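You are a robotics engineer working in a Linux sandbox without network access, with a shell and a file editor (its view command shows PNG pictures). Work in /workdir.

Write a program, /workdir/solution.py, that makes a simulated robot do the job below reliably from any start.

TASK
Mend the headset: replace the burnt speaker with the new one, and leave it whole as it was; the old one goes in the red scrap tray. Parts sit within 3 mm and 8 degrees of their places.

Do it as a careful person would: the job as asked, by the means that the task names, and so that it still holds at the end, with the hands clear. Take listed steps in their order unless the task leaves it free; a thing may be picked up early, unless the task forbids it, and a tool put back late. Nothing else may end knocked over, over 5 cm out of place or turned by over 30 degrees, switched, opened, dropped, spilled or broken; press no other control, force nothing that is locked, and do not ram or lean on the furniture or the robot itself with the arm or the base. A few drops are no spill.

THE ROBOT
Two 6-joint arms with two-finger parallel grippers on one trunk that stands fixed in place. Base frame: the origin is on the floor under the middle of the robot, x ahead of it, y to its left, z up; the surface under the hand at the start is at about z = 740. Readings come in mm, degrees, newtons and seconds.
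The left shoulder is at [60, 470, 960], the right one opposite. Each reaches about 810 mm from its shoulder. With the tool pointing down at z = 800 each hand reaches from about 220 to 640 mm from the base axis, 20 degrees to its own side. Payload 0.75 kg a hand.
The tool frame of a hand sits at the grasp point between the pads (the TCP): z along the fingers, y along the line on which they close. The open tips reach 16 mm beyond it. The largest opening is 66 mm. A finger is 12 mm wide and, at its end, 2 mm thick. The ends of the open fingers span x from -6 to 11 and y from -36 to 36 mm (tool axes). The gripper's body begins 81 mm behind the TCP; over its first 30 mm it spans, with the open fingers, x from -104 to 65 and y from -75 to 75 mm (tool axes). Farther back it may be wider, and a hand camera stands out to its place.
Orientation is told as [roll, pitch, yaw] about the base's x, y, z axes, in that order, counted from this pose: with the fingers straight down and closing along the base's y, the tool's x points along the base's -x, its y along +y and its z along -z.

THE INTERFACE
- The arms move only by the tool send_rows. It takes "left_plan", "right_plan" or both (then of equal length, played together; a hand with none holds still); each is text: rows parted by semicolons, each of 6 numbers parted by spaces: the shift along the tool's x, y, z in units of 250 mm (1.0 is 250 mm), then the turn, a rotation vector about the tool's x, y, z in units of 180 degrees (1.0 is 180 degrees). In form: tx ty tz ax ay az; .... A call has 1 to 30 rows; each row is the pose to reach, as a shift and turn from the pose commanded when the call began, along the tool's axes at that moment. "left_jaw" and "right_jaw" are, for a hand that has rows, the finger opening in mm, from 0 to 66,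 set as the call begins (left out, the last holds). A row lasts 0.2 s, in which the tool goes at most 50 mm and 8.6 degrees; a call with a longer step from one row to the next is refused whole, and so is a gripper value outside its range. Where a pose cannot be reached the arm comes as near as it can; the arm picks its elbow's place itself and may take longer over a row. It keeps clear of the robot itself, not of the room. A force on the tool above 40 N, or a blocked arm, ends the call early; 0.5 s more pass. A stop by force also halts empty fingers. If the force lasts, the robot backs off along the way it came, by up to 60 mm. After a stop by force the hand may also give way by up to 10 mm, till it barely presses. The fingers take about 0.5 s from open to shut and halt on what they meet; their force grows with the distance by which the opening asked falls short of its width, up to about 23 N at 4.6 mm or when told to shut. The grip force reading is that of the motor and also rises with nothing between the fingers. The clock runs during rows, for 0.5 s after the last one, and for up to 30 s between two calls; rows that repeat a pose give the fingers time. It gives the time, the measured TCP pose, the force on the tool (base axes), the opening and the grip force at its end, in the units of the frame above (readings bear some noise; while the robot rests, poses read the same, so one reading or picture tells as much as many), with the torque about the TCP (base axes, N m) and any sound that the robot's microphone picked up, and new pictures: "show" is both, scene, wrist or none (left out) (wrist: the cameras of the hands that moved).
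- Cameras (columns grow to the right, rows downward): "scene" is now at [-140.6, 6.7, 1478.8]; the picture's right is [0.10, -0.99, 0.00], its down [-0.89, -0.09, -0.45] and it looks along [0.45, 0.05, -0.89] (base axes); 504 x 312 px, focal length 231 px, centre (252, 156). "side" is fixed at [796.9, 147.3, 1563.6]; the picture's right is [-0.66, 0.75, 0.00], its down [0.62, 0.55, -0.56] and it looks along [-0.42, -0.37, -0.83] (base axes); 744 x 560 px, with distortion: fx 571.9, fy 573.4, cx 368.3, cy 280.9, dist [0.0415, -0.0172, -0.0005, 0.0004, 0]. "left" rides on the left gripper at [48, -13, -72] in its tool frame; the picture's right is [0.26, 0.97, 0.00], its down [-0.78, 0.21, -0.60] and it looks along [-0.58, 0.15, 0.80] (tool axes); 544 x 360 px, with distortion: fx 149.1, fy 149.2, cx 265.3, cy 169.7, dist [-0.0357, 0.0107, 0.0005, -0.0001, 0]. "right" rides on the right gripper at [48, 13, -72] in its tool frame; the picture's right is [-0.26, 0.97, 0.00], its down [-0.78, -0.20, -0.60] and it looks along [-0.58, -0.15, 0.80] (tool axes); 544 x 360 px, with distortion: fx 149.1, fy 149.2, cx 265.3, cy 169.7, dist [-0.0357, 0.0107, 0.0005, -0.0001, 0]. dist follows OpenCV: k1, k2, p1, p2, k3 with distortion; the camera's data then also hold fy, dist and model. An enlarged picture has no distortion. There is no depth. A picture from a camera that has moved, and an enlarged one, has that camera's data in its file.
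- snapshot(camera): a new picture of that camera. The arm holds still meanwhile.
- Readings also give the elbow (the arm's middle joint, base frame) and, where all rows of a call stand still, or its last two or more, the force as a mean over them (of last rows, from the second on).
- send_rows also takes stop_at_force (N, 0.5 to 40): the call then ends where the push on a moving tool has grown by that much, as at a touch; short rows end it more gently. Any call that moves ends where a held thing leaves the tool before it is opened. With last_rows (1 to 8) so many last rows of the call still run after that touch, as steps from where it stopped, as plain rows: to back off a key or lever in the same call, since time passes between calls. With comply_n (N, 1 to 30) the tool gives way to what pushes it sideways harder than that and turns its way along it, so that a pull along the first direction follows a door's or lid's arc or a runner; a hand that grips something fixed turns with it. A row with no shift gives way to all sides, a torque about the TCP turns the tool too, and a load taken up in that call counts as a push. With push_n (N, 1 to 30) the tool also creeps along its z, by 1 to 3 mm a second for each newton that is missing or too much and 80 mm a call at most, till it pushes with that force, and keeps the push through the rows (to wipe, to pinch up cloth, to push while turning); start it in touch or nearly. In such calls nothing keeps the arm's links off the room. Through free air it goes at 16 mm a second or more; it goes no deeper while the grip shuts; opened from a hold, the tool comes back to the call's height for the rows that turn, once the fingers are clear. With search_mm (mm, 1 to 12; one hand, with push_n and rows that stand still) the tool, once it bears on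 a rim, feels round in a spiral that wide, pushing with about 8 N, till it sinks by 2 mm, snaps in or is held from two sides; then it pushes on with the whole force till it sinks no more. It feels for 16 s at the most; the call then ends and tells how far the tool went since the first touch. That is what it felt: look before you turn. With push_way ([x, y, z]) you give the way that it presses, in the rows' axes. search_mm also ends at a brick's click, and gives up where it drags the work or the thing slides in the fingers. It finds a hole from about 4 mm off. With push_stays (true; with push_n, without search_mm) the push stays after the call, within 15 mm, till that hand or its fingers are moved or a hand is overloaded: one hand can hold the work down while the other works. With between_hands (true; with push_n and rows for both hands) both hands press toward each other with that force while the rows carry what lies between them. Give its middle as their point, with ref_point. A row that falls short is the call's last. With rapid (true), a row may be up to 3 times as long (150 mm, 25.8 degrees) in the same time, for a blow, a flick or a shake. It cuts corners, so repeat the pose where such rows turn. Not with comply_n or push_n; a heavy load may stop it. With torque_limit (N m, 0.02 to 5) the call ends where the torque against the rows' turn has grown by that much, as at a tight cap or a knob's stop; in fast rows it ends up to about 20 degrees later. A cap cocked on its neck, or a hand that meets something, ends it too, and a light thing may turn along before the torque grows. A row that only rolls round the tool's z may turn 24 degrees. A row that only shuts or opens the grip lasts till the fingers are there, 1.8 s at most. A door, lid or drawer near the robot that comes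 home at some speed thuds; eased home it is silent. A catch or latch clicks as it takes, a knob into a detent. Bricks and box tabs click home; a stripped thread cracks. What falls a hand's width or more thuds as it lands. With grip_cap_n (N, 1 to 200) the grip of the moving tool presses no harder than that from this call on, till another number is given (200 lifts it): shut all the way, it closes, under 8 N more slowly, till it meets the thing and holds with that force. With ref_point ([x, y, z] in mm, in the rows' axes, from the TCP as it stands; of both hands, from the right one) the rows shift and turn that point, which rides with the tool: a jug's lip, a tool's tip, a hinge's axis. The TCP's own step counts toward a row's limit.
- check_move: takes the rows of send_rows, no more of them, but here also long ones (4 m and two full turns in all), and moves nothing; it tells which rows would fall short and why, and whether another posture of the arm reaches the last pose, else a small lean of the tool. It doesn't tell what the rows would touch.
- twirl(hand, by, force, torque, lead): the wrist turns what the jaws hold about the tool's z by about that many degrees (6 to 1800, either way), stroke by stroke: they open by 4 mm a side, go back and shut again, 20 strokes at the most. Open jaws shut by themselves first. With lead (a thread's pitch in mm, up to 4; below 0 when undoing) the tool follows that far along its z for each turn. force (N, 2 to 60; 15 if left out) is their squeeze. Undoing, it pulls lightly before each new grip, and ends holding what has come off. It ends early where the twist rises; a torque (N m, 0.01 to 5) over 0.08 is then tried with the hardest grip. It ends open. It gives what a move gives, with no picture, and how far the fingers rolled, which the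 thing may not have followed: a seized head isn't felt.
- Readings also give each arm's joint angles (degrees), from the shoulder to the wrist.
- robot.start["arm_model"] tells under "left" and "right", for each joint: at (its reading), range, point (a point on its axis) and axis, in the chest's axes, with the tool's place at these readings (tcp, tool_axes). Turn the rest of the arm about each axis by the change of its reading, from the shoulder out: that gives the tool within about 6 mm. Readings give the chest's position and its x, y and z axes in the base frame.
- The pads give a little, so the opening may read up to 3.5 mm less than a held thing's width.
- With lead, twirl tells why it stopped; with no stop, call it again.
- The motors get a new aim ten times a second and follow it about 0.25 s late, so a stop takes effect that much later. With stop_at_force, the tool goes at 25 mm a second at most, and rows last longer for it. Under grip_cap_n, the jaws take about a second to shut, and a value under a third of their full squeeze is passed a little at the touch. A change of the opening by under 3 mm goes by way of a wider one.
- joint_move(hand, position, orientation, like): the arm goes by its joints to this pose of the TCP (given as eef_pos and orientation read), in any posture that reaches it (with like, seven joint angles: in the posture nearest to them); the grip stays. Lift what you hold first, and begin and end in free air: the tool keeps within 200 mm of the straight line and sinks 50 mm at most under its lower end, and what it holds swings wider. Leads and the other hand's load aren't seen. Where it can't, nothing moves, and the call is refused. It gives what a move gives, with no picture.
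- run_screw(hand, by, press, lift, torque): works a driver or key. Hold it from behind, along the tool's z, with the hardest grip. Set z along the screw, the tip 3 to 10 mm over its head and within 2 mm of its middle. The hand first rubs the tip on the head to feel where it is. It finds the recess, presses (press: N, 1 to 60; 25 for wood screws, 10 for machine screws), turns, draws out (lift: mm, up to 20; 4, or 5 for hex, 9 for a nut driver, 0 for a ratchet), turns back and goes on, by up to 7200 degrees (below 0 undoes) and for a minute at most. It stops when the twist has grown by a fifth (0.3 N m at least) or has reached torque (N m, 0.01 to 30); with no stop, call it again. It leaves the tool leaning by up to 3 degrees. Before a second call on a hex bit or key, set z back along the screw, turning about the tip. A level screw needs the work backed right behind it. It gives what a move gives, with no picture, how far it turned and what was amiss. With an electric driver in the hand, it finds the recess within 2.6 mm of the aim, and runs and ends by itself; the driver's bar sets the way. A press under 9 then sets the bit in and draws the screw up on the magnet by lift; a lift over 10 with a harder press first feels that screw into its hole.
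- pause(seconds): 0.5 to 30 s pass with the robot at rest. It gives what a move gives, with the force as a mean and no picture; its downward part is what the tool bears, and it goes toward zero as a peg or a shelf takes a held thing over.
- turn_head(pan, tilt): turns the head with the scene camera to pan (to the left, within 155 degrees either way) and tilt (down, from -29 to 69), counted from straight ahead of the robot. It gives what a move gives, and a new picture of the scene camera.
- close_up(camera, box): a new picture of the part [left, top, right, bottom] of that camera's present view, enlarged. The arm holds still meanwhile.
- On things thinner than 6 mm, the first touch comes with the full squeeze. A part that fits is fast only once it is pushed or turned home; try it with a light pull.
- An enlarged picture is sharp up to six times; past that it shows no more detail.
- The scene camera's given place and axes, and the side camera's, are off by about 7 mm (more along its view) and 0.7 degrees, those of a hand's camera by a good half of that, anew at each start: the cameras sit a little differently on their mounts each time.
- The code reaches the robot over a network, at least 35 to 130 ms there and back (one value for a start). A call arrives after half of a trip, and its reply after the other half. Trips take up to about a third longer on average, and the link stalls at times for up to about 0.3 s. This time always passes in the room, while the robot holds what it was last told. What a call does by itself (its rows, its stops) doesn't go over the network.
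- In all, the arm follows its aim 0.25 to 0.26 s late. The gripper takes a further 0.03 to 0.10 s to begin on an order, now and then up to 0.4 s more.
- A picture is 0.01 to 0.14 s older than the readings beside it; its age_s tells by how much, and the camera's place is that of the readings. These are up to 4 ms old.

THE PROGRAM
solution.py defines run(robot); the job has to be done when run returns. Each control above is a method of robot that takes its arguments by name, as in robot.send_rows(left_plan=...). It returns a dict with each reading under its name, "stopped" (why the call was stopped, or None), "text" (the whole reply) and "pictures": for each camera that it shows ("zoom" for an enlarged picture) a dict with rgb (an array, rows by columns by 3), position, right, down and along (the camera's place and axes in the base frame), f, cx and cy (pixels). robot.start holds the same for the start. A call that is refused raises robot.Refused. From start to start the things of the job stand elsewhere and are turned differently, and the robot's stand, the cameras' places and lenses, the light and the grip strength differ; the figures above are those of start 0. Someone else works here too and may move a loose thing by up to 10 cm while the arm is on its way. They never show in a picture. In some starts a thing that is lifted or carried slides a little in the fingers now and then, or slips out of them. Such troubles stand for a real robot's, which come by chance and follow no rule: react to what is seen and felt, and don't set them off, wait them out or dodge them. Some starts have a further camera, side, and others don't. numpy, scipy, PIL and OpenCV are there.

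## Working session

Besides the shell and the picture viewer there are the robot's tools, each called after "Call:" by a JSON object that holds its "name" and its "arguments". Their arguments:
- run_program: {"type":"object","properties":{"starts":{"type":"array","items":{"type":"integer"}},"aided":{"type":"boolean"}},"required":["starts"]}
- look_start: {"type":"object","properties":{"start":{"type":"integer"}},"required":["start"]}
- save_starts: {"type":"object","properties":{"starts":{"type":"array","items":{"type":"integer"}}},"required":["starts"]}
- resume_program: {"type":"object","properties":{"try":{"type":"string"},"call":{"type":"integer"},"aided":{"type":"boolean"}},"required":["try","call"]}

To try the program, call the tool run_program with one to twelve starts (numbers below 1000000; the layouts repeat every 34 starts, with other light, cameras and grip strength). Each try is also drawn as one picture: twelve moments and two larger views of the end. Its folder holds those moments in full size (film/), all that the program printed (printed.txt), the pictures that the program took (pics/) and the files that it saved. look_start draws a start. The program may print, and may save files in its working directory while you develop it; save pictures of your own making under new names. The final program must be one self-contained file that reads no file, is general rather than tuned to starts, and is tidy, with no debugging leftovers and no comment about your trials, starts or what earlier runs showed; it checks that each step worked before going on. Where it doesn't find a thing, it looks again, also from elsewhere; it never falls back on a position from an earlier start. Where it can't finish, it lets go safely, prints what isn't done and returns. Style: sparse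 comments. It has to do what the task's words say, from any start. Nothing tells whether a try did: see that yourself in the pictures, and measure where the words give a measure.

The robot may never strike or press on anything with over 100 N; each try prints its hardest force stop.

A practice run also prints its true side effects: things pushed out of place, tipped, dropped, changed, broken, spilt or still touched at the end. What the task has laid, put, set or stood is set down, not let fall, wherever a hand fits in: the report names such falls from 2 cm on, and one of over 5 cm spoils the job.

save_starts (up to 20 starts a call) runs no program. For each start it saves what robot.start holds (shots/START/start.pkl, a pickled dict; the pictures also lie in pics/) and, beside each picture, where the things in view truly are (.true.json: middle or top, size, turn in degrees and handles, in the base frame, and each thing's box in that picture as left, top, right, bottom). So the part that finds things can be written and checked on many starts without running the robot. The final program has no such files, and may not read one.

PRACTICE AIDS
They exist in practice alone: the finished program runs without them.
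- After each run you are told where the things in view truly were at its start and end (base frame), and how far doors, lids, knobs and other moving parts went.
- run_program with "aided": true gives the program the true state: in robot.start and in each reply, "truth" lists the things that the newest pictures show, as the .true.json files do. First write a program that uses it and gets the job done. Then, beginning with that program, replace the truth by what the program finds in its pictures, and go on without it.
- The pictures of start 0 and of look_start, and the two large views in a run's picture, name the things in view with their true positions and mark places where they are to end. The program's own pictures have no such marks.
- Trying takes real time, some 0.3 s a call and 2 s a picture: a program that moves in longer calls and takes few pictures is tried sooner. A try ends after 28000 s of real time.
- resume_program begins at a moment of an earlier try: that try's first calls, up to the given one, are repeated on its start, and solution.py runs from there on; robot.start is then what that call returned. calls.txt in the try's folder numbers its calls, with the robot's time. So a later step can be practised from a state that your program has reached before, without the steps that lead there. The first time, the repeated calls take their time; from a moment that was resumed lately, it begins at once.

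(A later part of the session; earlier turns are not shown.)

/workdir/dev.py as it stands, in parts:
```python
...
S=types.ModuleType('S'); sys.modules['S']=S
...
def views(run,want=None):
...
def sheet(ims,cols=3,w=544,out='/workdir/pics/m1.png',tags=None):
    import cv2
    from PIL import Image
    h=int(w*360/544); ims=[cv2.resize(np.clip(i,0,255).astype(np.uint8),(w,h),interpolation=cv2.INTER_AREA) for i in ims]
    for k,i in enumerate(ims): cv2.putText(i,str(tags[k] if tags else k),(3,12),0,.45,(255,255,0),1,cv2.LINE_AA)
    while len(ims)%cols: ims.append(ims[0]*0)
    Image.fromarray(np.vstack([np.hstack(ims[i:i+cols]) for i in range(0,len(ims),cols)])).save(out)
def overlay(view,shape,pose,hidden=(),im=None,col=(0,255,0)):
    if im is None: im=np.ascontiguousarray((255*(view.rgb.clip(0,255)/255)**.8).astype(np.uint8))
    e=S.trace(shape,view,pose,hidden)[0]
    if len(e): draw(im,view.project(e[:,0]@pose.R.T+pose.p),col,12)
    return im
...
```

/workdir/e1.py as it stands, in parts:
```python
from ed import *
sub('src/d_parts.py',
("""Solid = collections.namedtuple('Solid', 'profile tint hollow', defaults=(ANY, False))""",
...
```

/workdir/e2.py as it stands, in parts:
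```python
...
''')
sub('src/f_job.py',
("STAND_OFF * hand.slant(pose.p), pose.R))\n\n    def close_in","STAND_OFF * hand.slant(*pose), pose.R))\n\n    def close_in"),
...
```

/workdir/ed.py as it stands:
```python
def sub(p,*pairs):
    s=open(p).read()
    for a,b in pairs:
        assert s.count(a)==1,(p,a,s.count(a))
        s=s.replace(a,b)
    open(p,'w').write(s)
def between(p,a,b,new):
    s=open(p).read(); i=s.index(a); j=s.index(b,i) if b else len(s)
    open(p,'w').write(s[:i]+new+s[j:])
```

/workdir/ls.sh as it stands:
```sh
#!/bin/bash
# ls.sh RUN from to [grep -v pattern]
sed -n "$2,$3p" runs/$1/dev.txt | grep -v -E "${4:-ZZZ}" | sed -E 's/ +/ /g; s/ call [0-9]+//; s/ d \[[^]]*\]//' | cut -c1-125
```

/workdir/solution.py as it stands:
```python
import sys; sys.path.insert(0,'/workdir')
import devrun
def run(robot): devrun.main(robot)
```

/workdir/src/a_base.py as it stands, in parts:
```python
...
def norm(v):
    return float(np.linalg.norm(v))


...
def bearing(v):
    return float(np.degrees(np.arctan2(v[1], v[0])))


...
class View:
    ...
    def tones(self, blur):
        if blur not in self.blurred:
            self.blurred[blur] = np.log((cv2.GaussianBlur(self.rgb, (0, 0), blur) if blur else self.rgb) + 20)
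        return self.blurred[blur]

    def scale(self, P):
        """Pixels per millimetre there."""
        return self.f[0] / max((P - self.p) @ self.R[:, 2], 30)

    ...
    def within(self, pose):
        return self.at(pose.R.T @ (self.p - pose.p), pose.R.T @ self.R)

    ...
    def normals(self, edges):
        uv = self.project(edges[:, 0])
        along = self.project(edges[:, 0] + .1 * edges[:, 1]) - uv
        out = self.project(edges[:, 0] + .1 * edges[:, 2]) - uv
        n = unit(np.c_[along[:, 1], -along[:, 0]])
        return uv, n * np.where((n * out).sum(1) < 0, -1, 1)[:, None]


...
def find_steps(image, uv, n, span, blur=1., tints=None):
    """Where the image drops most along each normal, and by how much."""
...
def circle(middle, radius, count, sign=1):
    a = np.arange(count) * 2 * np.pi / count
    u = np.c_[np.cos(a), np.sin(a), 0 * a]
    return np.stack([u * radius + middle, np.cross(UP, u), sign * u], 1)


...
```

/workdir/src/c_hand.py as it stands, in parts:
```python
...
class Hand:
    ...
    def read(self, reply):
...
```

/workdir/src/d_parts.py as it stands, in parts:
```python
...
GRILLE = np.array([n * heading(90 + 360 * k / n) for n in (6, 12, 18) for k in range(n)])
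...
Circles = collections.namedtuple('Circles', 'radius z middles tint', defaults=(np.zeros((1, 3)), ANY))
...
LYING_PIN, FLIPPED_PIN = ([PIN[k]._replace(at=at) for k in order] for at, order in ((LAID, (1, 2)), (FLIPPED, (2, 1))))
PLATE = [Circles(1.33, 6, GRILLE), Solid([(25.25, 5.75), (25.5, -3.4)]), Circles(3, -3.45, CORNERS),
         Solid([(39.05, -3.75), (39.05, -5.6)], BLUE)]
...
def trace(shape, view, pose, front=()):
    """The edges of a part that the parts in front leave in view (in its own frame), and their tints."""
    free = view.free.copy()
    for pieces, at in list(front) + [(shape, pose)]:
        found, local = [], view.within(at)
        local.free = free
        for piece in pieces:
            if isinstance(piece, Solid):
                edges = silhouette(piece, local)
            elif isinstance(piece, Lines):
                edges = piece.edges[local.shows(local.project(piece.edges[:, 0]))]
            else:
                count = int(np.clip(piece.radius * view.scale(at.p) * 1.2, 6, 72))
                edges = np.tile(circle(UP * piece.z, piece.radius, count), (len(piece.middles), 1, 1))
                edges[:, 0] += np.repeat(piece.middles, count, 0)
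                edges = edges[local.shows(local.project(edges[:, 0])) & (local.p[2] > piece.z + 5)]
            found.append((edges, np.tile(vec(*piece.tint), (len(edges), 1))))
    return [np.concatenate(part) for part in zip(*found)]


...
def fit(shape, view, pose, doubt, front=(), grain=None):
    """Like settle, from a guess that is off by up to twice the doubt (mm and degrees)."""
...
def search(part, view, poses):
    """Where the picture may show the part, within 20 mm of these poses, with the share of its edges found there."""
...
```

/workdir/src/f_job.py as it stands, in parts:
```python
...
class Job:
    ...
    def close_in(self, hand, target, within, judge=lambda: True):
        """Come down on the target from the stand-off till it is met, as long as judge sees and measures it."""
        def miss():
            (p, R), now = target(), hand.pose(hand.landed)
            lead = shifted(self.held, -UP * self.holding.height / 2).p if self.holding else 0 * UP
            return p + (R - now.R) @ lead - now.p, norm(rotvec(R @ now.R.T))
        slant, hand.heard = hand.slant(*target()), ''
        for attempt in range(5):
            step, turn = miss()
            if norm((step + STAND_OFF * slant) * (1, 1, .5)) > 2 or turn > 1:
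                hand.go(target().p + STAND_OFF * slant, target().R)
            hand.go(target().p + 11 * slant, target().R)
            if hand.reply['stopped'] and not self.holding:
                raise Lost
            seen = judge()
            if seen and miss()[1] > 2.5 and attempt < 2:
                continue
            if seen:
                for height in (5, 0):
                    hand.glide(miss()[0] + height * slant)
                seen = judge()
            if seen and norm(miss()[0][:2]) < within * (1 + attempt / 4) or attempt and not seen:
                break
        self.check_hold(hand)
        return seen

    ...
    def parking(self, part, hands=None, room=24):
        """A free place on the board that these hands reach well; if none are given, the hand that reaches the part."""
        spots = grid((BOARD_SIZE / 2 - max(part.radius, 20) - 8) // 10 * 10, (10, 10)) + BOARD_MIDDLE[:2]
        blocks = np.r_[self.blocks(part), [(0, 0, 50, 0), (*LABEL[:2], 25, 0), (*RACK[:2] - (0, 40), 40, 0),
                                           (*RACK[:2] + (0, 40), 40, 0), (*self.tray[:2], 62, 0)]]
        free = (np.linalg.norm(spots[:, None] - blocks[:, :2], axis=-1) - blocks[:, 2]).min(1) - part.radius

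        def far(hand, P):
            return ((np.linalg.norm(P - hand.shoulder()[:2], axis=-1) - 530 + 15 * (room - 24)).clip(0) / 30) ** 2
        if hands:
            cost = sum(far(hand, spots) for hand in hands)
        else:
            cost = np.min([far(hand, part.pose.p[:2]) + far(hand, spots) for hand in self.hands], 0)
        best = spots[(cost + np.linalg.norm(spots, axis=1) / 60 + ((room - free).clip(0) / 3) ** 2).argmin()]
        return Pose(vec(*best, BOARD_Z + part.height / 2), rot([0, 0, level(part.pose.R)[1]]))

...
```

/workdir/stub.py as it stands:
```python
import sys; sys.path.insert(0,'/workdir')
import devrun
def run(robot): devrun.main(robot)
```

```bash
cd /workdir && ./ls.sh 051_start170 762 806 "zoom|look" ; echo; ./ls.sh 051_start161 745 784 "zoom|look"
```

```text
 398.8 r glide [1.0 -1.6 -5.4] miss [-0.5 -0.1 0.8] at [0.4 2.7 793.2] 
 399.6 r glide [1.0 -1.2 -5.8] miss [1.1 0.6 0.8] at [2.4 2.1 788.2] 
 400.4 r go [-0.5 6.9 807.4] miss [0.1 0.7 0.4] 
 401.3 r go [0.4 4.5 798.4] miss [0.4 0.7 1.0] 
 402.1 r glide [0.1 -2.3 -7.0] miss [-0.7 0.5 -0.1] at [0.2 3.3 792.3] 
 402.8 r glide [1.1 -1.8 -4.9] miss [0.9 -0.9 0.2] at [2.3 0.6 787.6] 
 403.6 r glide [0.0 0.0 -3.4] miss [-0.0 0.2 -0.5] at [2.3 0.8 783.7] 
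 404.4 r glide [0.0 0.0 -3.1] miss [0.1 -0.2 0.1] at [2.3 0.6 780.6] 
 405.2 r glide [0.0 0.0 -3.2] miss [0.1 0.1 0.4] at [2.4 0.7 777.8] 
 405.2 lowered, short 0.4
 407.7 grip 0 -> 50.7
 409.3 r go [2.1 0.4 780.2] miss [-0.1 -0.4 -1.0] 
 410.1 r go [2.1 0.4 785.2] miss [0.1 0.3 -0.1] 
 410.9 r go [2.1 0.4 791.2] miss [-0.0 0.0 0.4] 
 410.9 SET_DOWN
 412.5 r go [2.1 0.5 813.1] miss [1.1 1.1 2.2] 
 413.8 r go [4.1 -139.1 813.1] miss [1.9 0.0 3.2] 
 415.2 r go [-60.2 -269.1 813.1] miss [3.4 1.0 4.8] 
 416.1 r go [-60.2 -269.1 775.8] miss [1.6 0.3 1.8] 
 416.1 fit PLATE [-57.7 -268.7 777.6] t[0.5 -0.7] y-4.6 q0.73
 416.1 fit PLATE [-57.7 -268.7 777.6] t[0.4 -0.8] y-4.7 q0.76
 416.1 held [0.5 -0.1 0.0] up -0 [-57.7 -268.7 777.6] t[0.4 -0.8] y-4.7 TRUE [-56 -268 776] t1 y-95.0
 417.5 r go [-58.3 -262.1 774.0] miss [1.5 0.1 1.4] 
 418.3 r go [-59.3 -264.4 767.0] miss [1.5 0.2 1.0] 
 419.1 r glide [-2.9 -3.4 -6.0] miss [0.5 0.9 0.2] at [-60.2 -266.7 762.3] 
 419.9 r glide [0.0 0.0 -2.0] miss [-0.7 -0.7 0.0] at [-60.9 -267.4 760.3] 
 420.7 r glide [0.0 0.0 -2.0] miss [-0.3 -0.1 0.3] at [-61.2 -267.5 758.5] 
 421.5 r glide [0.0 0.0 -2.1] miss [0.5 -0.1 1.3] at [-60.7 -267.6 757.7] 
 422.3 r glide [-4.1 -1.7 -1.9] miss [4.1 1.9 0.6] at [-60.7 -267.4 756.4] LOADED
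 423.0 r glide [-0.9 -0.4 -2.1] miss [0.9 0.4 1.6] at [-60.7 -267.3 755.8] LOADED
 423.0 lowered, short 5.8
 423.9 r glide [0.0 0.0 0.3] miss [-0.2 -0.3 2.1] at [-60.9 -267.6 758.3] 
 425.4 grip 59 -> 58.4
 427.0 r go [-61.9 -267.9 764.0] miss [0.9 0.8 3.3] 
 427.8 r go [-61.9 -267.9 779.0] miss [3.1 1.8 3.4] 
 427.8 match PLATE [-62.1 -268.0 759.2] t[-0.2 0.5] y-3.6 q0.50
 427.8 measure False [-61.1 -267.7 755.8] t[0.0 0.0] y-3.9 TRUE [-60 -267 757] t0 y-94.0
 427.8 raised Lost a part is not in the fingers, or not where it was thought to be
 431.4 r go [-59.1 -265.9 835.0] miss [2.2 1.5 3.5] 
 432.8 grip 66 -> 65.4
 432.8 LOCATE ['plate']
 433.8 r go [-86.7 -243.8 835.0] miss [3.1 1.3 4.3] 

 388.1 l glide [-2.5 -0.7 -5.4] miss [-0.4 0.3 -0.5] at [134.9 175.9 782.1] 
 388.1 fit HELD_PIN [133.7 177.3 782.9] t[-0.1 -1.6] y-49.5 q0.91
 388.1 held [4.0 0.1 3.5] up 29 [133.9 177.3 776.9] t[-0.1 -1.6] y-0.8 TRUE [134 177 775] t1 y-81.0
 388.1 fit RACK_TOP [133.8 116.9 764.8] t[-0.1 -1.2] y-0.2 q0.80
 389.3 l glide [0.0 -0.0 -2.7] miss [-0.3 -0.1 0.4] at [134.5 175.7 779.6] 
 390.1 l glide [0.0 -0.0 -2.8] miss [-0.3 -0.1 -0.4] at [134.3 175.6 776.3] 
 390.8 l glide [0.0 -0.0 -2.7] miss [-0.2 0.1 0.2] at [134.0 175.7 773.8] 
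 391.6 l glide [0.0 -0.0 -2.8] miss [0.0 0.2 -0.1] at [134.1 175.9 770.9] 
 392.4 l glide [0.0 -0.0 -2.7] miss [0.1 0.0 1.3] at [134.2 175.9 769.5] 
 393.1 l glide [0.0 -0.0 -1.3] miss [0.2 -0.2 1.3] at [134.4 175.6 769.5] 
 393.9 l glide [-3.0 1.0 -1.3] miss [3.4 -1.2 1.1] at [134.8 175.4 769.3] LOADED
 394.7 l glide [-0.7 0.2 -1.2] miss [0.7 -0.3 1.2] at [134.8 175.4 769.3] LOADED
 395.5 l glide [-0.9 0.3 -1.2] miss [1.0 -0.3 1.2] at [134.9 175.3 769.3] LOADED
 396.2 l glide [-0.9 0.3 -1.2] miss [0.9 -0.2 1.2] at [134.9 175.4 769.3] LOADED
 396.2 lowered, short 1.1
 397.6 grip 15 -> 14.6
 399.2 l go [133.2 176.0 773.5] miss [0.9 -1.0 2.1] 
 400.0 l go [133.2 176.0 788.3] miss [1.3 -1.2 1.9] 
 400.0 fit RACK_TOP [133.4 117.4 765.6] t[0.1 -0.6] y-0.0 q0.77
 400.0 hole filled True
 400.0 measure True [133.5 177.4 765.6] t[0.1 -0.6] y-0.0 TRUE [134 177 762] t0 y-80.0
 400.0 === CARRY plate
 400.0 PICK ['plate']
 400.0 plan left cost 1.2 yaw -50 lean 11 off [0.0 -0.0 0.7] goal [-1.0 192.0 757.0]
 401.2 l go [134.5 174.7 799.2] miss [-1.6 1.1 -0.8] 
 402.4 l go [72.5 68.1 808.5] miss [-3.6 -3.3 -1.1] 
 403.4 l go [5.7 0.1 808.5] miss [-5.5 -3.6 -1.7] 
 404.2 l go [5.7 0.1 808.5] miss [-1.4 0.0 -1.7] 
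 405.9 grip 62 -> 61.5
 405.9 fit PLATE [0.7 1.6 777.4] t[0.6 0.7] y-0.9 q0.49
 405.9 measure False [0.2 -1.1 778.1] t[1.2 0.1] y-1.1 TRUE [2 2 775] t0 y-91.0
 405.9 raised Lost a part is not in the fingers, or not where it was thought to be
 408.8 l go [4.0 0.9 835.0] miss [-0.1 -0.2 -1.1] 
 410.3 grip 66 -> 65.9
 410.3 PICK ['plate']
```

```bash
cd /workdir && ls runs/051_start136; for s in 161 164 165 170; do n=$(grep -n "CARRY dust screen" runs/051_start$s/dev.txt | tail -1 | cut -d: -f1); m=$(grep -n "CARRY ear pad" runs/051_start$s/dev.txt | tail -1 | cut -d: -f1); ./ls.sh 051_start$s $n $m "zoom|fit C|fit SCREEN|look" | grep -A40 -m1 INSERT | grep -B6 -A6 -m1 "work -1" | tail -11; ./ls.sh 051_start$s $n $m | grep -E "snap|SEATED"; echo; done; grep -n "heard" runs/051_start136/dev.txt | cut -c1-60 | tr '\n' ';'
```

```text
calls.txt
dev.txt
film
film.png
moves.pkl
pics
printed.txt
solution.py
views.pkl
 837.3 !! heard: snap
 841.3 SEATED True [-0.1 -0.3 780.7] t[0.2 -0.3] y-1.8 TRUE [1 2 779] t0 y-92.0 cup [-0.0 -0.3 770.7] t[0.2 -0.3] y-1.8 perch

 927.8 !! heard: snap
 931.9 SEATED True [0.1 0.8 780.8] t[1.2 -0.6] y-1.0 TRUE [1 1 779] t1 y-90.0 cup [0.2 1.0 770.8] t[1.2 -0.6] y-1.0 perch [1.

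 798.7 !! heard: snap
 802.8 SEATED True [0.2 0.5 780.8] t[1.5 -0.2] y-1.6 TRUE [1 1 779] t1 y-98.0 cup [0.2 0.8 770.8] t[1.5 -0.2] y-1.6 perch [1.

 987.6 !! heard: snap
 991.5 SEATED True [0.6 0.2 780.8] t[-0.7 -0.3] y-1.2 TRUE [2 2 779] t0 y-91.0 cup [0.6 0.0 770.8] t[-0.7 -0.3] y-1.2 perch [

44:  31.9    !!  heard: pop;98:  64.1    !!  heard: pop;171: 108.2    !!  heard: pop;277: 166.6    !!  heard: pop;371: 217.4    !!  heard: pop;613: 346.6    !!  heard: pop;1268: 700.9   !!  heard: snap;1377: 758.0    !!  heard: snap;1530: 828.5   !!  heard: snap;1633: 879.4    !!  heard: snap;1813: 978.5   !!  heard: snap;
```

```bash
cd /workdir && for s in 161 164 165 170; do n=$(grep -n "CARRY dust screen" runs/051_start$s/dev.txt | tail -1 | cut -d: -f1); m=$(grep -n "CARRY ear pad" runs/051_start$s/dev.txt | tail -1 | cut -d: -f1); ./ls.sh 051_start$s $n $m "zoom|fit C|fit SCREEN|look" | grep -B6 -A2 snap;  echo; done; grep -n -A3 -B3 " 909\.\| 910\." runs/051_start136/calls.txt | cut -c1-200 | head -20; cat runs/051_start136/printed.txt | tail -5 | cut -c1-300
```

```text
 833.8 l glide [-0.7 -0.6 -5.3] miss [0.5 0.2 0.3] at [0.4 -0.3 787.2] 
 833.8 held [-0.7 -0.0 -2.8] up 11 [0.4 -0.5 789.5] t[0.5 1.2] y-1.5 TRUE [2 1 789] t2 y-92.0
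 833.8 fit PLATE [-0.1 -0.5 776.2] t[0.4 0.1] y-1.8 q0.76
 835.0 l glide [0.0 -0.0 -2.7] miss [-0.3 -0.2 0.4] at [-0.1 -0.5 784.4] 
 835.8 l glide [0.0 -0.0 -2.9] miss [0.1 -0.1 -0.5] at [-0.0 -0.6 781.0] 
 836.6 l glide [0.0 -0.0 -2.6] miss [-0.1 0.1 -0.0] at [-0.2 -0.5 778.4] 
 837.3 !! heard: snap
 837.3 l glide [0.0 -0.0 -2.6] miss [-0.1 0.4 0.8] at [-0.2 -0.0 776.6] 
 837.3 lowered, short 0.8

 924.1 l glide [-1.7 -1.4 -4.8] miss [-0.3 -0.7 -0.1] at [-0.3 0.2 786.9] 
 924.1 held [-0.3 -0.0 -3.0] up 11 [-0.1 0.2 790.1] t[0.8 -0.8] y0.1 TRUE [0 0 789] t1 y-90.0
 924.1 fit PLATE [0.3 1.2 776.9] t[0.8 -0.7] y-1.1 q0.94
 925.3 l glide [0.0 -0.0 -2.7] miss [0.0 0.1 0.1] at [-0.0 0.1 784.4] 
 926.2 l glide [0.0 -0.0 -2.7] miss [-0.0 0.1 -0.0] at [-0.1 0.2 781.7] 
 927.0 l glide [0.0 -0.0 -2.7] miss [-0.2 0.6 -0.5] at [-0.3 0.8 778.6] 
 927.8 !! heard: snap
 927.8 l glide [0.0 -0.0 -2.2] miss [0.4 -0.2 1.0] at [0.1 0.5 777.4] 
 927.8 lowered, short 1.0

 794.9 l glide [-1.6 -0.2 -5.2] miss [0.0 0.1 0.0] at [0.2 0.5 786.3] 
 794.9 held [-0.1 -0.1 -3.6] up 12 [0.4 0.9 790.1] t[1.9 0.2] y-1.6 TRUE [1 1 789] t2 y-99.0
 794.9 fit PLATE [0.4 0.8 777.0] t[1.5 -0.1] y-1.7 q0.91
 796.1 l glide [0.0 -0.0 -2.6] miss [-0.4 0.3 -0.3] at [0.1 0.7 783.6] 
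 796.9 l glide [0.0 -0.0 -2.6] miss [0.6 -0.5 0.7] at [0.7 0.1 781.7] 
 797.7 l glide [0.0 -0.0 -2.9] miss [-0.4 0.4 -0.0] at [0.2 0.5 778.8] 
 798.7 !! heard: snap
 798.7 l glide [0.0 -0.0 -2.9] miss [0.1 -0.2 0.7] at [0.3 0.3 776.6] 
 798.7 lowered, short 0.7

 983.3 held [-0.0 0.0 -3.5] up 2 [1.0 0.3 790.3] t[-0.1 0.7] y-0.7 TRUE [2 2 790] t1 y-91.0
 983.3 fit PLATE [0.6 0.1 776.8] t[0.4 -0.1] y-1.0 q0.95
 984.5 r glide [0.0 0.0 -2.7] miss [0.2 -0.4 0.5] at [1.3 -0.2 784.5] 
 985.3 r glide [0.0 0.0 -2.2] miss [-0.0 0.1 -1.1] at [1.3 -0.1 781.2] 
 986.1 r glide [0.0 0.0 -2.7] miss [-0.1 -0.2 1.2] at [1.2 -0.2 779.7] 
 986.8 r glide [0.0 0.0 -2.0] miss [0.3 -0.1 -0.5] at [1.5 -0.3 777.3] 
 987.6 !! heard: snap
 987.6 r glide [0.0 0.0 -1.5] miss [-0.3 0.0 0.5] at [1.2 -0.3 776.3] 
 987.6 lowered, short 0.5

1050-1050 906.9 s joint_move
1051-1051 907.7 s joint_move
1052-1052 908.5 s joint_move
1053:1053 909.3 s joint_move
1054:1054 909.6 s close_up
1055:1055 910.5 s joint_move
1056-1056 911.3 s joint_move
1057-1057 912.1 s joint_move
1058-1058 912.9 s joint_move
```

```bash
cd /workdir && grep -n -E "match PLATE|measure False|raised" runs/051_start170/dev.txt | sed -E 's/ +/ /g' | cut -c1-130; sed -n 796,802p runs/051_start170/dev.txt | grep zoom;  sed -n 775,782p runs/051_start161/dev.txt | grep zoom; sed -n 1135,1170p runs/051_start170/dev.txt | grep zoom; cat shp.py
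```

```text
312: 175.8 raised Lost a part is not in the fingers, or not where it was thought to be
612: 325.1 raised Lost a part is not in the fingers, or not where it was thought to be
800: 427.8 match PLATE [-62.1 -268.0 759.2] t[-0.2 0.5] y-3.6 q0.50
801: 427.8 measure False [-61.1 -267.7 755.8] t[0.0 0.0] y-3.9 TRUE [-60 -267 757] t0 y-94.0
802: 427.8 raised Lost a part is not in the fingers, or not where it was thought to be
829: 456.7 match PLATE [-63.3 -269.4 758.2] t[0.1 -0.4] y-3.5 q0.95
839: 465.5 match PLATE [-62.0 -268.0 757.7] t[-0.4 0.1] y-3.7 q0.56
875: 490.9 match PLATE [-62.1 -269.2 757.7] t[-0.4 -0.1] y-3.1 q0.58
1143: 635.8 match PLATE [-62.0 -269.1 757.8] t[-0.3 0.9] y-3.2 q0.52
1144: 635.8 measure False [-62.1 -269.2 757.7] t[-0.4 -0.1] y-3.1 TRUE [-61 -268 757] t0 y-93.0
1145: 635.8 raised Lost a part is not in the fingers, or not where it was thought to be
1153: 641.7 match PLATE [-61.9 -269.1 756.7] t[-0.8 1.0] y-63.3 q0.68
1161: 648.7 match PLATE [-62.1 -268.8 757.9] t[0.2 -0.0] y-3.2 q0.75
1167: 651.7 match PLATE [-62.0 -269.0 758.5] t[-0.0 0.5] y-3.3 q0.52
1168: 651.7 measure False [-62.1 -268.8 757.9] t[0.2 -0.0] y-3.2 TRUE [-61 -268 757] t0 y-93.0
1169: 651.7 raised Lost a part is not in the fingers, or not where it was thought to be
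1177: 657.4 match PLATE [-62.1 -268.4 758.6] t[-0.8 -0.0] y-3.2 q0.58
1185: 664.0 match PLATE [-62.0 -269.2 759.3] t[0.3 0.2] y-3.3 q0.54
1496: 814.6 raised Lost a part is not in the fingers, or not where it was thought to be
 427.8   zoom #101 call 508
 405.9   zoom #89 call 497
 635.8   zoom #145 call 732
 641.7   zoom #147 call 738
 648.7   zoom #149 call 742
 651.7   zoom #151 call 745
"""shp.py RUN COLS W from to step: sheet of the program's own pictures by call number"""
from dev import *
from PIL import Image
run=sorted(glob.glob('runs/%s*'%sys.argv[1]),key=len)[0]; cols,w,a,b,step=map(int,sys.argv[2:7])
fs=sorted(glob.glob(run+'/pics/*.png'),key=lambda f:int(os.path.basename(f).split('_')[0]))
fs=[f for f in fs if a<=int(os.path.basename(f).split('_')[0])<=b][::step]
sheet([np.array(Image.open(f).convert('RGB')).astype(float) for f in fs],cols,w,tags=[os.path.basename(f)[:-4] for f in fs])
```

```bash
cd /workdir && cat > ov.py <<'E'
"""ov.py COLS W run:idx,idx : views with their last fit overlaid"""
from dev import *
cols=int(sys.argv[1]); w=int(sys.argv[2]); ims=[];tags=[]
for a in sys.argv[3:]:
    r,ks=a.split(':'); ks=[int(k) for k in ks.split(',')]
    for v in views(r,lambda d:d['k'] in ks):
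        im=np.ascontiguousarray((255*(v['view'].rgb.clip(0,255)/255)**.8).astype(np.uint8)); t=''
        for name,P,q,_ in v['fits'][-2:]:
            sh=getattr(S,name.split('[')[0]); overlay(v['view'],sh,P,im=im); t+=' %s %.2f'%(name,q)
        ims.append(im); tags.append(f"{r[-3:]}:{v['k']}"+t)
sheet(ims,cols,w,tags=tags)
E
python3 ov.py 2 544 051_start170:101,145,149 051_start161:89
```

```text
(no output)
```

View /workdir/pics/m1.png

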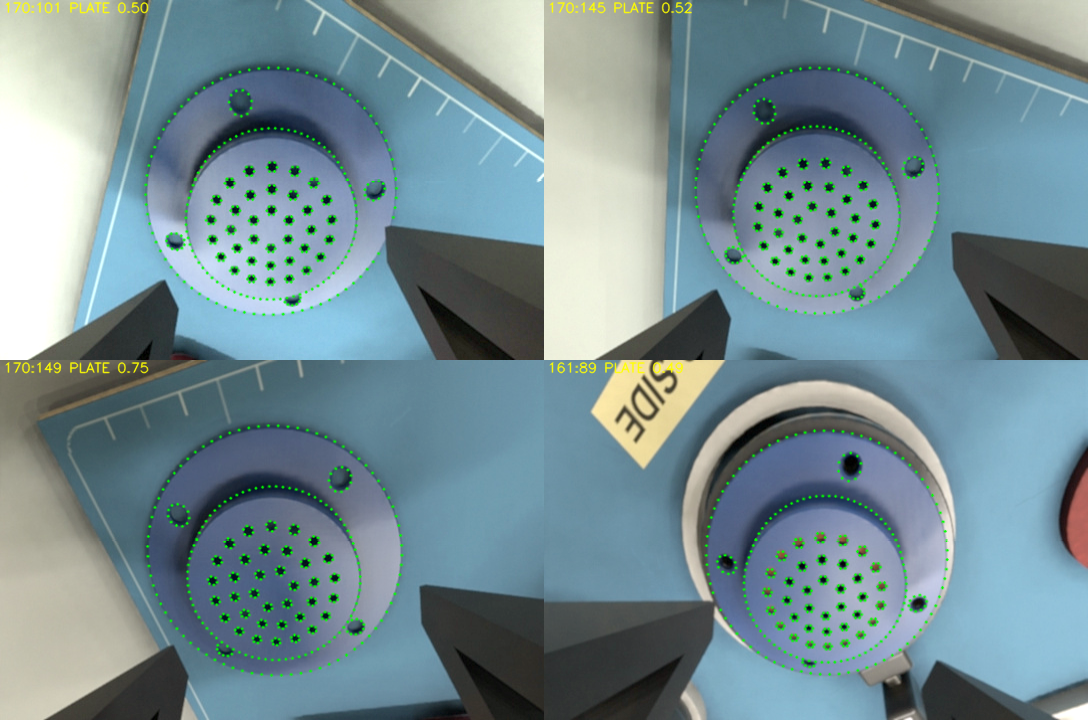

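```bash
cd /workdir && cat > t_pl.py <<'E'
from dev import *
import random
for s in (136,159,161,162,164,165,168,170):
  V=views('051_start%d'%s,lambda d:any(f[0]=='PLATE' for f in d['fits']) and d['tag']=='zoom' and len(d['fits'])<=2)
  V=sorted(V,key=lambda v:v['fits'][-1][2])
  qs=[v['fits'][-1][2] for v in V]
  print(s,len(V),np.round(np.quantile(qs,[0,.1,.5,.9]),2))
  for v in (V[0],V[len(V)//2]):
    _,P,q,_=[f for f in v['fits'] if f[0]=='PLATE'][-1]; view=v['view']
    e,t=S.trace(S.PLATE,view,P); loc=view.within(P); uv,n=loc.normals(e)
    seen,drop=S.find_steps(view.tones(0),uv,n,1.5,1,t); r=((seen-uv)*n).sum(1); rad=np.hypot(*e[:,0,:2].T)
    out='   q%.2f sc%.1f'%(q,view.scale(P.p))
    for nm,m in (('grille',rad<22),('boss',(rad>24)&(rad<26)),('holes',(rad>28)&(rad<37)),('rim',rad>38)):
        ok=m&(drop>.06); out+=' | %s n%d found%.2f mean%.2f sd%.2f'%(nm,m.sum(),ok.sum()/max(m.sum(),1),r[ok].mean(),r[ok].std())
    print(out)
E
python3 t_pl.py 2>/dev/null
```

```text
136 60 [0.51 0.6  0.88 0.98]
   q0.98 sc8.9 | grille n471 found1.00 mean0.50 sd0.32 | boss n30 found0.83 mean0.14 sd0.69 | holes n16 found0.50 mean0.10 sd1.04 | rim n12 found0.92 mean0.11 sd0.74
   q0.99 sc3.4 | grille n216 found0.00 meannan sdnan | boss n80 found0.15 mean0.12 sd0.73 | holes n40 found0.25 mean0.25 sd0.99 | rim n80 found0.89 mean0.09 sd0.44
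159 22 [0.65 0.67 0.87 1.  ]
   q0.98 sc7.7 | grille n316 found1.00 mean0.37 sd0.29 | boss n39 found1.00 mean0.01 sd0.62 | holes n25 found0.44 mean0.09 sd0.90 | rim n22 found0.91 mean0.11 sd0.62
   q0.89 sc3.2 | grille n216 found1.00 mean-0.24 sd0.27 | boss n80 found0.89 mean0.01 sd0.62 | holes n37 found0.68 mean-0.41 sd0.85 | rim n79 found1.00 mean0.07 sd0.38
161 56 [0.49 0.64 0.85 1.  ]
   q0.49 sc3.1 | grille n216 found0.89 mean-0.88 sd0.48 | boss n80 found0.75 mean-0.12 sd0.74 | holes n34 found0.44 mean-0.89 sd0.52 | rim n79 found1.00 mean0.08 sd0.38
   q0.95 sc6.5 | grille n234 found0.98 mean-0.29 sd0.41 | boss n37 found0.92 mean0.35 sd0.41 | holes n38 found0.74 mean0.36 sd0.97 | rim n25 found0.96 mean0.21 sd0.34
162 38 [0.65 0.7  0.79 1.  ]
   q0.98 sc7.5 | grille n290 found1.00 mean0.49 sd0.26 | boss n39 found1.00 mean-0.09 sd0.69 | holes n29 found0.55 mean0.21 sd0.98 | rim n22 found0.91 mean-0.01 sd0.54
   q0.95 sc7.6 | grille n358 found1.00 mean0.50 sd0.33 | boss n42 found0.74 mean0.31 sd0.56 | holes n24 found0.62 mean0.15 sd1.07 | rim n25 found0.92 mean-0.04 sd0.54
164 54 [0.63 0.77 0.93 1.  ]
   q0.96 sc7.8 | grille n339 found1.00 mean0.52 sd0.32 | boss n37 found0.76 mean0.17 sd0.75 | holes n21 found0.76 mean-0.28 sd1.02 | rim n21 found0.90 mean-0.19 sd0.49
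   q0.93 sc5.1 | grille n36 found0.67 mean-0.20 sd0.60 | boss n24 found0.75 mean-0.17 sd0.42 | holes n36 found0.64 mean0.03 sd0.63 | rim n45 found0.96 mean0.15 sd0.33
165 53 [0.68 0.74 0.95 1.  ]
   q0.98 sc7.6 | grille n319 found1.00 mean0.19 sd0.25 | boss n36 found1.00 mean0.12 sd0.70 | holes n22 found0.45 mean-0.13 sd1.05 | rim n20 found0.90 mean0.19 sd0.58
   q0.95 sc5.0 | grille n29 found0.62 mean-0.49 sd0.41 | boss n18 found0.83 mean0.03 sd0.36 | holes n27 found0.93 mean-0.09 sd0.68 | rim n41 found1.00 mean-0.13 sd0.50
168 24 [0.6  0.7  0.85 1.  ]
   q0.98 sc7.6 | grille n326 found1.00 mean0.28 sd0.24 | boss n37 found0.81 mean-0.06 sd0.79 | holes n18 found0.44 mean0.01 sd0.80 | rim n22 found0.91 mean0.14 sd0.65
   q0.98 sc6.6 | grille n235 found1.00 mean0.23 sd0.34 | boss n38 found0.97 mean0.08 sd0.58 | holes n37 found0.65 mean0.13 sd1.09 | rim n26 found0.92 mean0.33 sd0.52
170 80 [0.5  0.57 0.91 1.  ]
   q0.50 sc3.2 | grille n216 found1.00 mean-0.83 sd0.51 | boss n80 found0.79 mean-0.07 sd0.87 | holes n39 found0.90 mean-0.27 sd0.86 | rim n77 found0.57 mean0.11 sd0.43
   q0.91 sc3.6 | grille n118 found0.85 mean0.06 sd0.52 | boss n55 found1.00 mean0.02 sd0.64 | holes n36 found0.72 mean-0.17 sd0.63 | rim n57 found0.95 mean-0.12 sd0.52
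```

```bash
cd /workdir && python3 - <<'E'
from ed import *
sub('src/d_parts.py',
("PLATE = [Circles(1.33, 6, GRILLE)","PLATE = [Circles(1.53, 6, GRILLE)"),
("""                count = int(np.clip(piece.radius * view.scale(at.p) * 1.2, 6, 72))
                edges = np.tile(circle(UP * piece.z, piece.radius, count), (len(piece.middles), 1, 1))
""","""                # Blur makes tiny holes look smaller than they are.
                radius = piece.radius - (piece.radius < 2) * 1.2 / max(view.scale(at.p), 2.5)
                count = int(np.clip(radius * view.scale(at.p) * 1.2, 6, 72))
                edges = np.tile(circle(UP * piece.z, radius, count), (len(piece.middles), 1, 1))
"""))
E
cat > t_pl2.py <<'E'
from dev import *
for s in (136,159,161,164,170):
  V=views('051_start%d'%s,lambda d:len(d['fits'])==1 and d['fits'][0][0]=='PLATE' and d['tag']=='zoom' and d['fits'][0][2]<.8)
  out=[]
  for v in V[:8]:
    _,P,q,g=v['fits'][0]
    P2,q2=S.fit(S.PLATE,v['view'],g,(3,3,3,2,2,2.5)); out.append('%.2f>%.2f(%.1f)'%(q,q2,S.norm(P2.p-P.p)))
  print(s,' '.join(out))
E
python3 t_pl2.py; ./ls.sh 051_start170 1462 1500 "zoom|look|fit C"
```

```text
136 0.80>0.81(0.0) 0.79>0.79(0.1)
159 
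161 0.49>0.69(0.0) 0.51>0.69(0.1) 0.54>0.78(0.1) 0.54>0.75(0.2)
164 
170 0.54>0.73(0.1) 0.50>0.74(0.2) 0.56>0.74(0.2) 0.58>0.76(0.1) 0.52>0.75(0.5) 0.68>0.76(1.5) 0.75>0.77(0.1) 0.52>0.76(0.1)
 803.0 CLOSE_IN
 804.3 l go [139.4 180.1 797.6] miss [-0.3 -0.6 -0.1] 
 805.1 l go [137.0 179.1 788.6] miss [1.2 0.5 2.2] 
 805.1 fit RACK_TOP [133.9 118.1 763.8] t[0.2 0.5] y0.1 q0.78
 805.1 hole filled True
 805.1 measure True [133.7 178.1 764.1] t[0.2 0.5] y0.1 TRUE [134 177 762] t0 y-83.0
 806.3 l glide [-2.9 -0.8 -7.9] miss [-0.2 -0.5 0.9] at [134.9 178.1 783.1] 
 807.1 l glide [-1.1 -0.0 -5.9] miss [0.1 0.6 -0.1] at [133.8 178.7 777.1] 
 807.1 fit RACK_TOP [134.0 117.8 763.9] t[0.2 0.5] y0.1 q0.83
 807.1 hole filled True
 807.1 measure True [133.9 177.8 764.1] t[0.2 0.5] y0.1 TRUE [134 177 762] t0 y-83.0
 808.3 l go [139.2 180.1 797.1] miss [0.7 -0.3 0.3] 
 809.1 l go [136.9 179.1 788.1] miss [0.8 -0.0 1.8] 
 809.1 fit RACK_TOP [134.0 117.8 764.0] t[0.2 0.5] y0.1 q0.76
 809.1 hole filled True
 809.1 measure True [133.8 177.8 764.2] t[0.2 0.5] y0.1 TRUE [134 177 762] t0 y-83.0
 810.3 l glide [-2.3 -0.6 -7.2] miss [0.3 -0.4 0.2] at [135.5 177.9 782.5] 
 811.1 l glide [-1.6 -0.1 -5.2] miss [-0.6 0.2 -0.4] at [133.3 178.0 776.9] 
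 811.1 fit RACK_TOP [133.9 117.7 764.0] t[0.2 0.5] y0.1 q0.77
 811.1 hole filled True
 811.1 measure True [133.8 177.7 764.2] t[0.2 0.5] y0.1 TRUE [134 177 762] t0 y-83.0
 812.3 l glide [0.0 -0.0 -3.1] miss [-0.8 0.9 -1.0] at [132.3 178.5 773.1] 
 813.0 l glide [0.0 -0.0 -2.6] miss [-0.3 0.3 -0.6] at [132.0 178.8 769.8] 
 813.8 l glide [0.0 -0.0 -2.0] miss [0.9 -0.4 1.6] at [132.9 178.3 769.4] 
 814.6 l glide [0.0 -0.0 -1.6] miss [-0.6 0.3 -1.7] at [132.3 178.6 766.1] 
 814.6 lowered, short -1.7
 814.6 fit RACK_TOP [135.0 117.3 763.1] t[-0.1 0.1] y0.1 q0.87
 814.6 hole filled True
 814.6 measure True [134.8 177.3 763.0] t[-0.1 0.1] y0.1 TRUE [134 177 762] t0 y-83.0
 814.6 raised Lost a part is not in the fingers, or not where it was thought to be
 816.6 l go [132.1 178.6 835.0] miss [0.8 -0.4 1.3] 
 818.4 grip 66 -> 65.8
 818.4 PICK ['pin']
```

```bash
cd /workdir && ./ls.sh 051_start164 940 972 "zoom|look|fit " ; echo ...;  ./ls.sh 051_start164 1022 1050 "zoom|look|fit "
```

```text
 526.4 held [-1.8 0.0 0.2] up 11 [4.1 0.8 793.7] t[-0.2 0.7] y-0.6 TRUE [4 2 794] t2 y-91.0
 527.8 l glide [-2.4 0.2 -3.0] miss [0.0 -0.2 0.0] at [0.4 1.8 790.6] 
 528.7 l glide [-1.4 -0.1 -5.0] miss [0.0 -0.2 0.3] at [-1.0 1.5 785.8] 
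 528.7 held [-0.6 -0.1 -2.1] up 12 [-1.9 2.0 786.4] t[1.2 1.5] y-0.3 TRUE [-1 2 785] t2 y-90.0
 530.1 l glide [0.0 -0.0 -2.5] miss [0.7 -0.4 1.1] at [-1.3 1.8 782.8] 
 530.9 l glide [0.0 -0.0 -2.9] miss [0.1 -0.1 0.3] at [-1.2 1.8 780.2] 
 531.8 l glide [0.0 -0.0 -2.0] miss [0.4 -0.4 1.8] at [-0.8 1.4 780.0] 
 532.6 l glide [-2.4 3.0 -2.9] miss [1.1 -1.8 -0.6] at [-2.1 2.6 776.5] LOADED
 533.5 l glide [0.5 -0.6 -2.3] miss [-0.5 0.6 2.4] at [-2.1 2.6 776.6] LOADED
 533.5 lowered, short 2.4
 533.5 held [-0.8 -0.1 -2.5] up -2 [-2.2 2.4 779.1] t[-7.2 -10.0] y-0.1 TRUE [-1 3 778] t11 y-91.0
 534.8 l glide [1.0 -0.8 0.0] miss [-0.7 0.6 0.1] at [-2.0 2.5 776.6] 
 536.5 grip 54 -> 54.4
 538.1 l go [-3.2 4.4 776.5] miss [0.4 -0.9 1.5] 
 539.0 l go [-3.2 4.4 790.5] miss [0.2 -0.6 -0.2] 
 539.0 SEATED False [-2.6 2.2 779.7] t[-6.5 -9.3] y-1.1 TRUE [-1 3 778] t12 y-91.0 cup [-0.4 0.9 771.2] t[1.0 0.4] y-1.1 perc
 539.0 === CARRY gasket
 539.0 PICK ['gasket']
 539.0 plan left cost 1.3 yaw -30 lean 23 off [0.1 -0.1 -0.8] goal [-0.4 0.8 778.2]
...
 566.3 l glide [-2.9 -0.3 -4.5] miss [-0.2 -0.2 0.4] at [-2.6 2.6 789.3] 
 567.1 l glide [-1.1 -0.2 -5.4] miss [0.5 -0.2 -0.1] at [-3.2 2.2 783.9] 
 567.1 held [-4.3 -0.1 -2.0] up 10 [-0.4 0.6 786.5] t[0.5 0.1] y-0.9 TRUE [0 2 786] t3 y-89.0
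 568.6 l glide [0.0 -0.0 -2.5] miss [-0.6 0.7 -1.1] at [-4.2 3.4 780.3] 
 569.5 l glide [0.0 -0.0 -2.1] miss [0.4 -0.3 1.5] at [-3.8 3.1 779.7] 
 570.3 l glide [0.0 -0.0 -2.9] miss [0.3 -0.2 1.0] at [-3.5 2.9 777.8] 
 571.1 l glide [0.0 -0.0 -2.0] miss [-0.3 -0.2 0.7] at [-3.8 2.7 776.6] 
 572.0 l glide [-1.9 2.4 -2.7] miss [2.3 -2.8 1.3] at [-3.5 2.3 775.2] LOADED
 572.8 l glide [0.0 -0.1 -1.3] miss [0.1 -0.0 1.3] at [-3.3 2.2 775.2] LOADED
 572.8 lowered, short 1.3
 572.8 held [-3.7 -0.1 -3.4] up 3 [-0.8 0.9 779.2] t[-3.4 -6.5] y-0.9 TRUE [0 1 778] t7 y-90.0
 574.1 l glide [1.1 -0.7 0.0] miss [-1.0 0.2 -0.2] at [-3.2 2.1 775.0] 
 575.6 grip 54 -> 54.3
 577.2 l go [-4.8 2.6 776.5] miss [0.8 -1.1 2.6] 
 578.1 l go [-4.8 2.6 790.5] miss [-0.1 -0.1 -0.2] 
 578.1 SEATED False [-1.1 0.3 779.2] t[-2.9 -5.7] y-1.2 TRUE [0 1 777] t6 y-90.0 cup [-0.5 0.4 771.2] t[0.8 0.3] y-1.2 perch 
 578.1 CLEAR_CUP
```

```bash
cd /workdir && ./ls.sh 051_start164 893 948 "zoom|look|fit GASKET|CRADLE"
```

```text
 510.6 held [-0.6 -0.1 -2.1] up 12 [-0.7 0.7 787.1] t[1.5 1.1] y-0.7 TRUE [0 1 785] t2 y-91.0
 510.6 fit CUP [-0.2 1.3 771.3] t[0.9 0.4] y-1.0 q0.64
 512.0 l go [5.8 2.2 803.7] miss [0.8 0.5 -0.4] 
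 512.9 l go [3.4 1.6 794.7] miss [-0.1 0.3 -0.3] 
 512.9 held [-1.5 0.2 -0.8] up 11 [4.1 1.2 795.7] t[0.4 -1.1] y-0.5 TRUE [4 2 795] t1 y-91.0
 512.9 fit CUP [-0.4 1.1 771.5] t[0.9 0.3] y-1.1 q0.69
 514.3 l glide [-2.5 -0.5 -4.7] miss [0.2 0.4 -0.5] at [0.7 1.8 789.5] 
 515.1 l glide [-1.5 -0.7 -4.5] miss [-0.1 -0.3 -0.8] at [-1.0 0.8 784.1] 
 515.1 held [-0.7 -0.1 -1.9] up 12 [-0.9 0.5 786.1] t[0.8 0.2] y-0.4 TRUE [0 1 785] t1 y-91.0
 515.1 fit CUP [-0.2 1.1 771.1] t[1.0 0.6] y-1.1 q0.68
 516.6 l go [5.6 2.1 803.6] miss [0.2 0.6 -0.8] 
 517.5 l go [3.3 1.5 794.6] miss [-0.3 0.6 -1.0] 
 517.5 held [-1.4 0.2 -0.9] up 10 [3.9 1.6 794.4] t[0.6 -0.3] y-0.5 TRUE [4 3 794] t2 y-91.0
 517.5 fit CUP [-0.1 1.2 771.3] t[0.9 0.3] y-1.1 q0.67
 518.8 l glide [-2.0 -0.8 -3.6] miss [0.6 -0.2 0.2] at [1.4 1.3 789.9] 
 519.7 l glide [-2.0 -0.2 -5.2] miss [-0.7 -0.4 0.5] at [-1.2 0.7 785.2] 
 519.7 held [-0.7 -0.1 -2.0] up 12 [-0.9 0.9 787.1] t[1.2 0.9] y-0.6 TRUE [0 1 786] t2 y-91.0
 519.7 fit CUP [-0.1 1.3 771.0] t[0.9 0.6] y-1.0 q0.65
 521.0 l go [5.8 2.2 803.4] miss [0.1 0.4 -0.5] 
 521.9 l go [3.4 1.6 794.4] miss [-0.1 -0.3 -0.4] 
 521.9 held [-1.5 0.2 -0.9] up 11 [4.3 1.0 795.3] t[0.8 -0.7] y-0.4 TRUE [4 2 795] t1 y-91.0
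 521.9 fit CUP [-0.1 1.3 771.4] t[0.9 0.3] y-1.1 q0.66
 523.3 l glide [-2.5 -0.0 -4.4] miss [-0.0 -0.3 0.0] at [0.8 1.3 789.8] 
 524.1 l glide [-1.3 -0.0 -5.0] miss [0.1 1.0 -0.8] at [-0.5 2.3 783.9] 
 524.1 held [-0.8 -0.2 -1.9] up 11 [-0.6 1.7 785.9] t[0.7 0.2] y-0.3 TRUE [0 3 785] t2 y-91.0
 524.1 fit CUP [-0.4 1.0 771.0] t[0.8 0.6] y-1.1 q0.67
 525.6 l go [5.4 2.1 803.5] miss [-0.5 0.6 -0.5] 
 526.4 l go [3.0 1.5 794.5] miss [-0.1 0.2 -0.6] 
 526.4 held [-1.8 0.0 0.2] up 11 [4.1 0.8 793.7] t[-0.2 0.7] y-0.6 TRUE [4 2 794] t2 y-91.0
 526.4 fit CUP [-0.3 1.2 771.2] t[0.8 0.4] y-1.1 q0.67
 527.8 l glide [-2.4 0.2 -3.0] miss [0.0 -0.2 0.0] at [0.4 1.8 790.6] 
 528.7 l glide [-1.4 -0.1 -5.0] miss [0.0 -0.2 0.3] at [-1.0 1.5 785.8] 
 528.7 held [-0.6 -0.1 -2.1] up 12 [-1.9 2.0 786.4] t[1.2 1.5] y-0.3 TRUE [-1 2 785] t2 y-90.0
```

```bash
cd /workdir && cat > t_ci.py <<'E'
import sys,glob,re,collections,numpy as np
D=collections.defaultdict(list)
for f in sorted(glob.glob('runs/%s_start*/dev.txt'%sys.argv[1])):
    L=open(f).read().split('\n'); name=mode=None
    for i,l in enumerate(L):
        if 'CARRY' in l: name=l.split('CARRY ')[1].split(' call')[0]
        for m in ('PICK','INSERT','PRESS','SWING'):
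            if m in l: mode=m
        if 'CLOSE_IN' in l:
            ind=l.index('CLOSE_IN'); n=0
            for k in L[i+1:]:
                if len(k[6:])-len(k[6:].lstrip())+6<=ind: break
                n+=' glide' in k
            D[mode,name].append(n//2)
for k,v in sorted(D.items()): print(k,np.bincount(v,minlength=6)[1:])
E
python3 t_ci.py 051
```

```text
('INSERT', 'dust screen') [6 2 1 0 0]
('INSERT', 'ear pad') [3 5 1 0 0]
('INSERT', 'gasket') [2 3 4 1 1]
('INSERT', 'new speaker') [4 4 2 0 0]
('INSERT', 'pin') [29 31 17  7  3]
('INSERT', 'plate') [4 4 1 0 0]
('PICK', 'burnt speaker') [10  2  0  0  0]
('PICK', 'dust screen') [18  4  0  0  0]
('PICK', 'ear pad') [24  0  0  0  0]
('PICK', 'gasket') [21  2  1  0  0]
('PICK', 'new speaker') [25  1  0  1 32]
('PICK', 'pin') [78 26  1  0  0]
('PICK', 'plate') [20  2  0  0  0]
('PRESS', 'dust screen') [1 0 0 0 0]
('PRESS', 'pin') [2 0 0 0 0]
```

```bash
cd /workdir && cat > t_ci2.py <<'E'
from dev import *
import re,collections
pat=re.compile(r'\[([-\d.]+) ([-\d.]+) ([-\d.]+)\] t\[([-\d.]+) ([-\d.]+)\] y([-\d.]+)')
def P(l):
    v=[float(x) for x in pat.search(l).groups()]; return S.Pose(np.array(v[:3]),S.rot([v[3],v[4],0])@S.rot([0,0,v[5]]))
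D=collections.defaultdict(list); first=collections.defaultdict(list); up=collections.defaultdict(list)
for f in sorted(glob.glob('runs/05[01]_start*/dev.txt')):
    L=open(f).read().split('\n'); name=mode=None
    for i,l in enumerate(L):
        if 'CARRY' in l: name=l.split('CARRY ')[1].split(' call')[0]
        for m in ('PICK','INSERT','PRESS','SWING'):
            if m in l: mode=m
        if 'CLOSE_IN' in l and mode=='INSERT' and name in('pin','gasket','new speaker','dust screen'):
            ind=l.index('CLOSE_IN'); g=0; E=[]; held=None; G=[]
            for k in L[i+1:]:
                if len(k[6:])-len(k[6:].lstrip())+6<=ind: break
                if ' glide' in k: g+=1; side=k.split()[1]
                if ' held' in k: held=P(k)
                if g==2 and re.search('fit (PLATE|RACK_TOP|CUP) ',k):
                    c=P(k); h={'pin':9.5,'gasket':3.5,'new speaker':7,'dust screen':3.5}[name]; foot=held.p-held.R[:,2]*h
                    offs=S.RACK_HOLES if 'RACK' in k else S.CORNERS if name=='pin' else np.zeros((1,3))
                    e=(foot-(c.p+offs@c.R.T))[:,:2]; e=e[np.linalg.norm(e,axis=1).argmin()]
                    sh=np.array([-360,450. if side=='l' else -490])-foot[:2]; a=-S.bearing(-sh)
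                    E.append(S.rot([0,0,a])[:2,:2]@e); g=0
            if E and S.norm(E[0])<3: first[name].append(E[0])
            D[name]+=[np.r_[a,b] for a,b in zip(E,E[1:]) if S.norm(a)<3 and S.norm(b)<3]
for k,v in D.items():
    v=np.array(v); f=np.array(first[k]); print(k,len(f),'first mean',f.mean(0),'sd',f.std(0),'| pairs',len(v),'slope',[(v[:,j]@v[:,j+2]/(v[:,j]@v[:,j])).round(2) for j in (0,1)],'later mean',v[:,2:].mean(0),'sd',v[:,2:].std(0))
E
python3 t_ci2.py
```

```text
pin 173 first mean [-0.11  0.15] sd [0.74 0.64] | pairs 185 slope [np.float64(0.23), np.float64(0.27)] later mean [-0.07  0.04] sd [0.69 0.65]
new speaker 23 first mean [-0.33  0.12] sd [0.89 0.67] | pairs 15 slope [np.float64(0.31), np.float64(0.1)] later mean [-0.32  0.2 ] sd [1.02 0.57]
gasket 42 first mean [-0.39 -0.2 ] sd [1.07 0.58] | pairs 49 slope [np.float64(0.27), np.float64(-0.05)] later mean [-0.42 -0.2 ] sd [0.81 0.59]
dust screen 18 first mean [-0.22 -0.17] sd [0.56 0.61] | pairs 10 slope [np.float64(0.28), np.float64(-0.25)] later mean [-0.22 -0.31] sd [0.53 0.86]
```

```bash
cd /workdir && python3 - <<'E'
from ed import *
sub('src/f_job.py',
("""        for attempt in range(5):
            step, turn = miss()""","""        for attempt in range(8):
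            step, turn = miss()"""),
("""        best = spots[(cost + np.linalg.norm(spots, axis=1) / 60""","""        origin, axes = self.hands[0].board
        cost = cost + ((BEAM_X + 115 - origin[0] - spots @ axes[0, :2]).clip(0) / 20) ** 2
        best = spots[(cost + np.linalg.norm(spots, axis=1) / 60"""))
E
python3 t_plan.py | head -3; cp stub.py solution.py; mkdir -p bak/src_052run && cp src/*.py bak/src_052run/
```

```text
0 [298.0, -28.0, 753.0] 37  | r 230.2 yaw -0 lean 21 | r 233.2 yaw -0 lean 21 | r 236.2 yaw -0 lean 21 | r 239.2 yaw -0 lean 21
1 [307.0, -356.0, 753.0] 39  | r 228.8 yaw -90 lean -27 | r 229.7 yaw 90 lean 31 | r 231.8 yaw -90 lean -27 | r 232.7 yaw 90 lean 31
5 [393.0, -309.0, 749.0] 15  | r 228.8 yaw 79 lean 31 | r 230.0 yaw -80 lean 1 | r 231.1 yaw 112 lean 30 | r 231.5 yaw 57 lean 29
```

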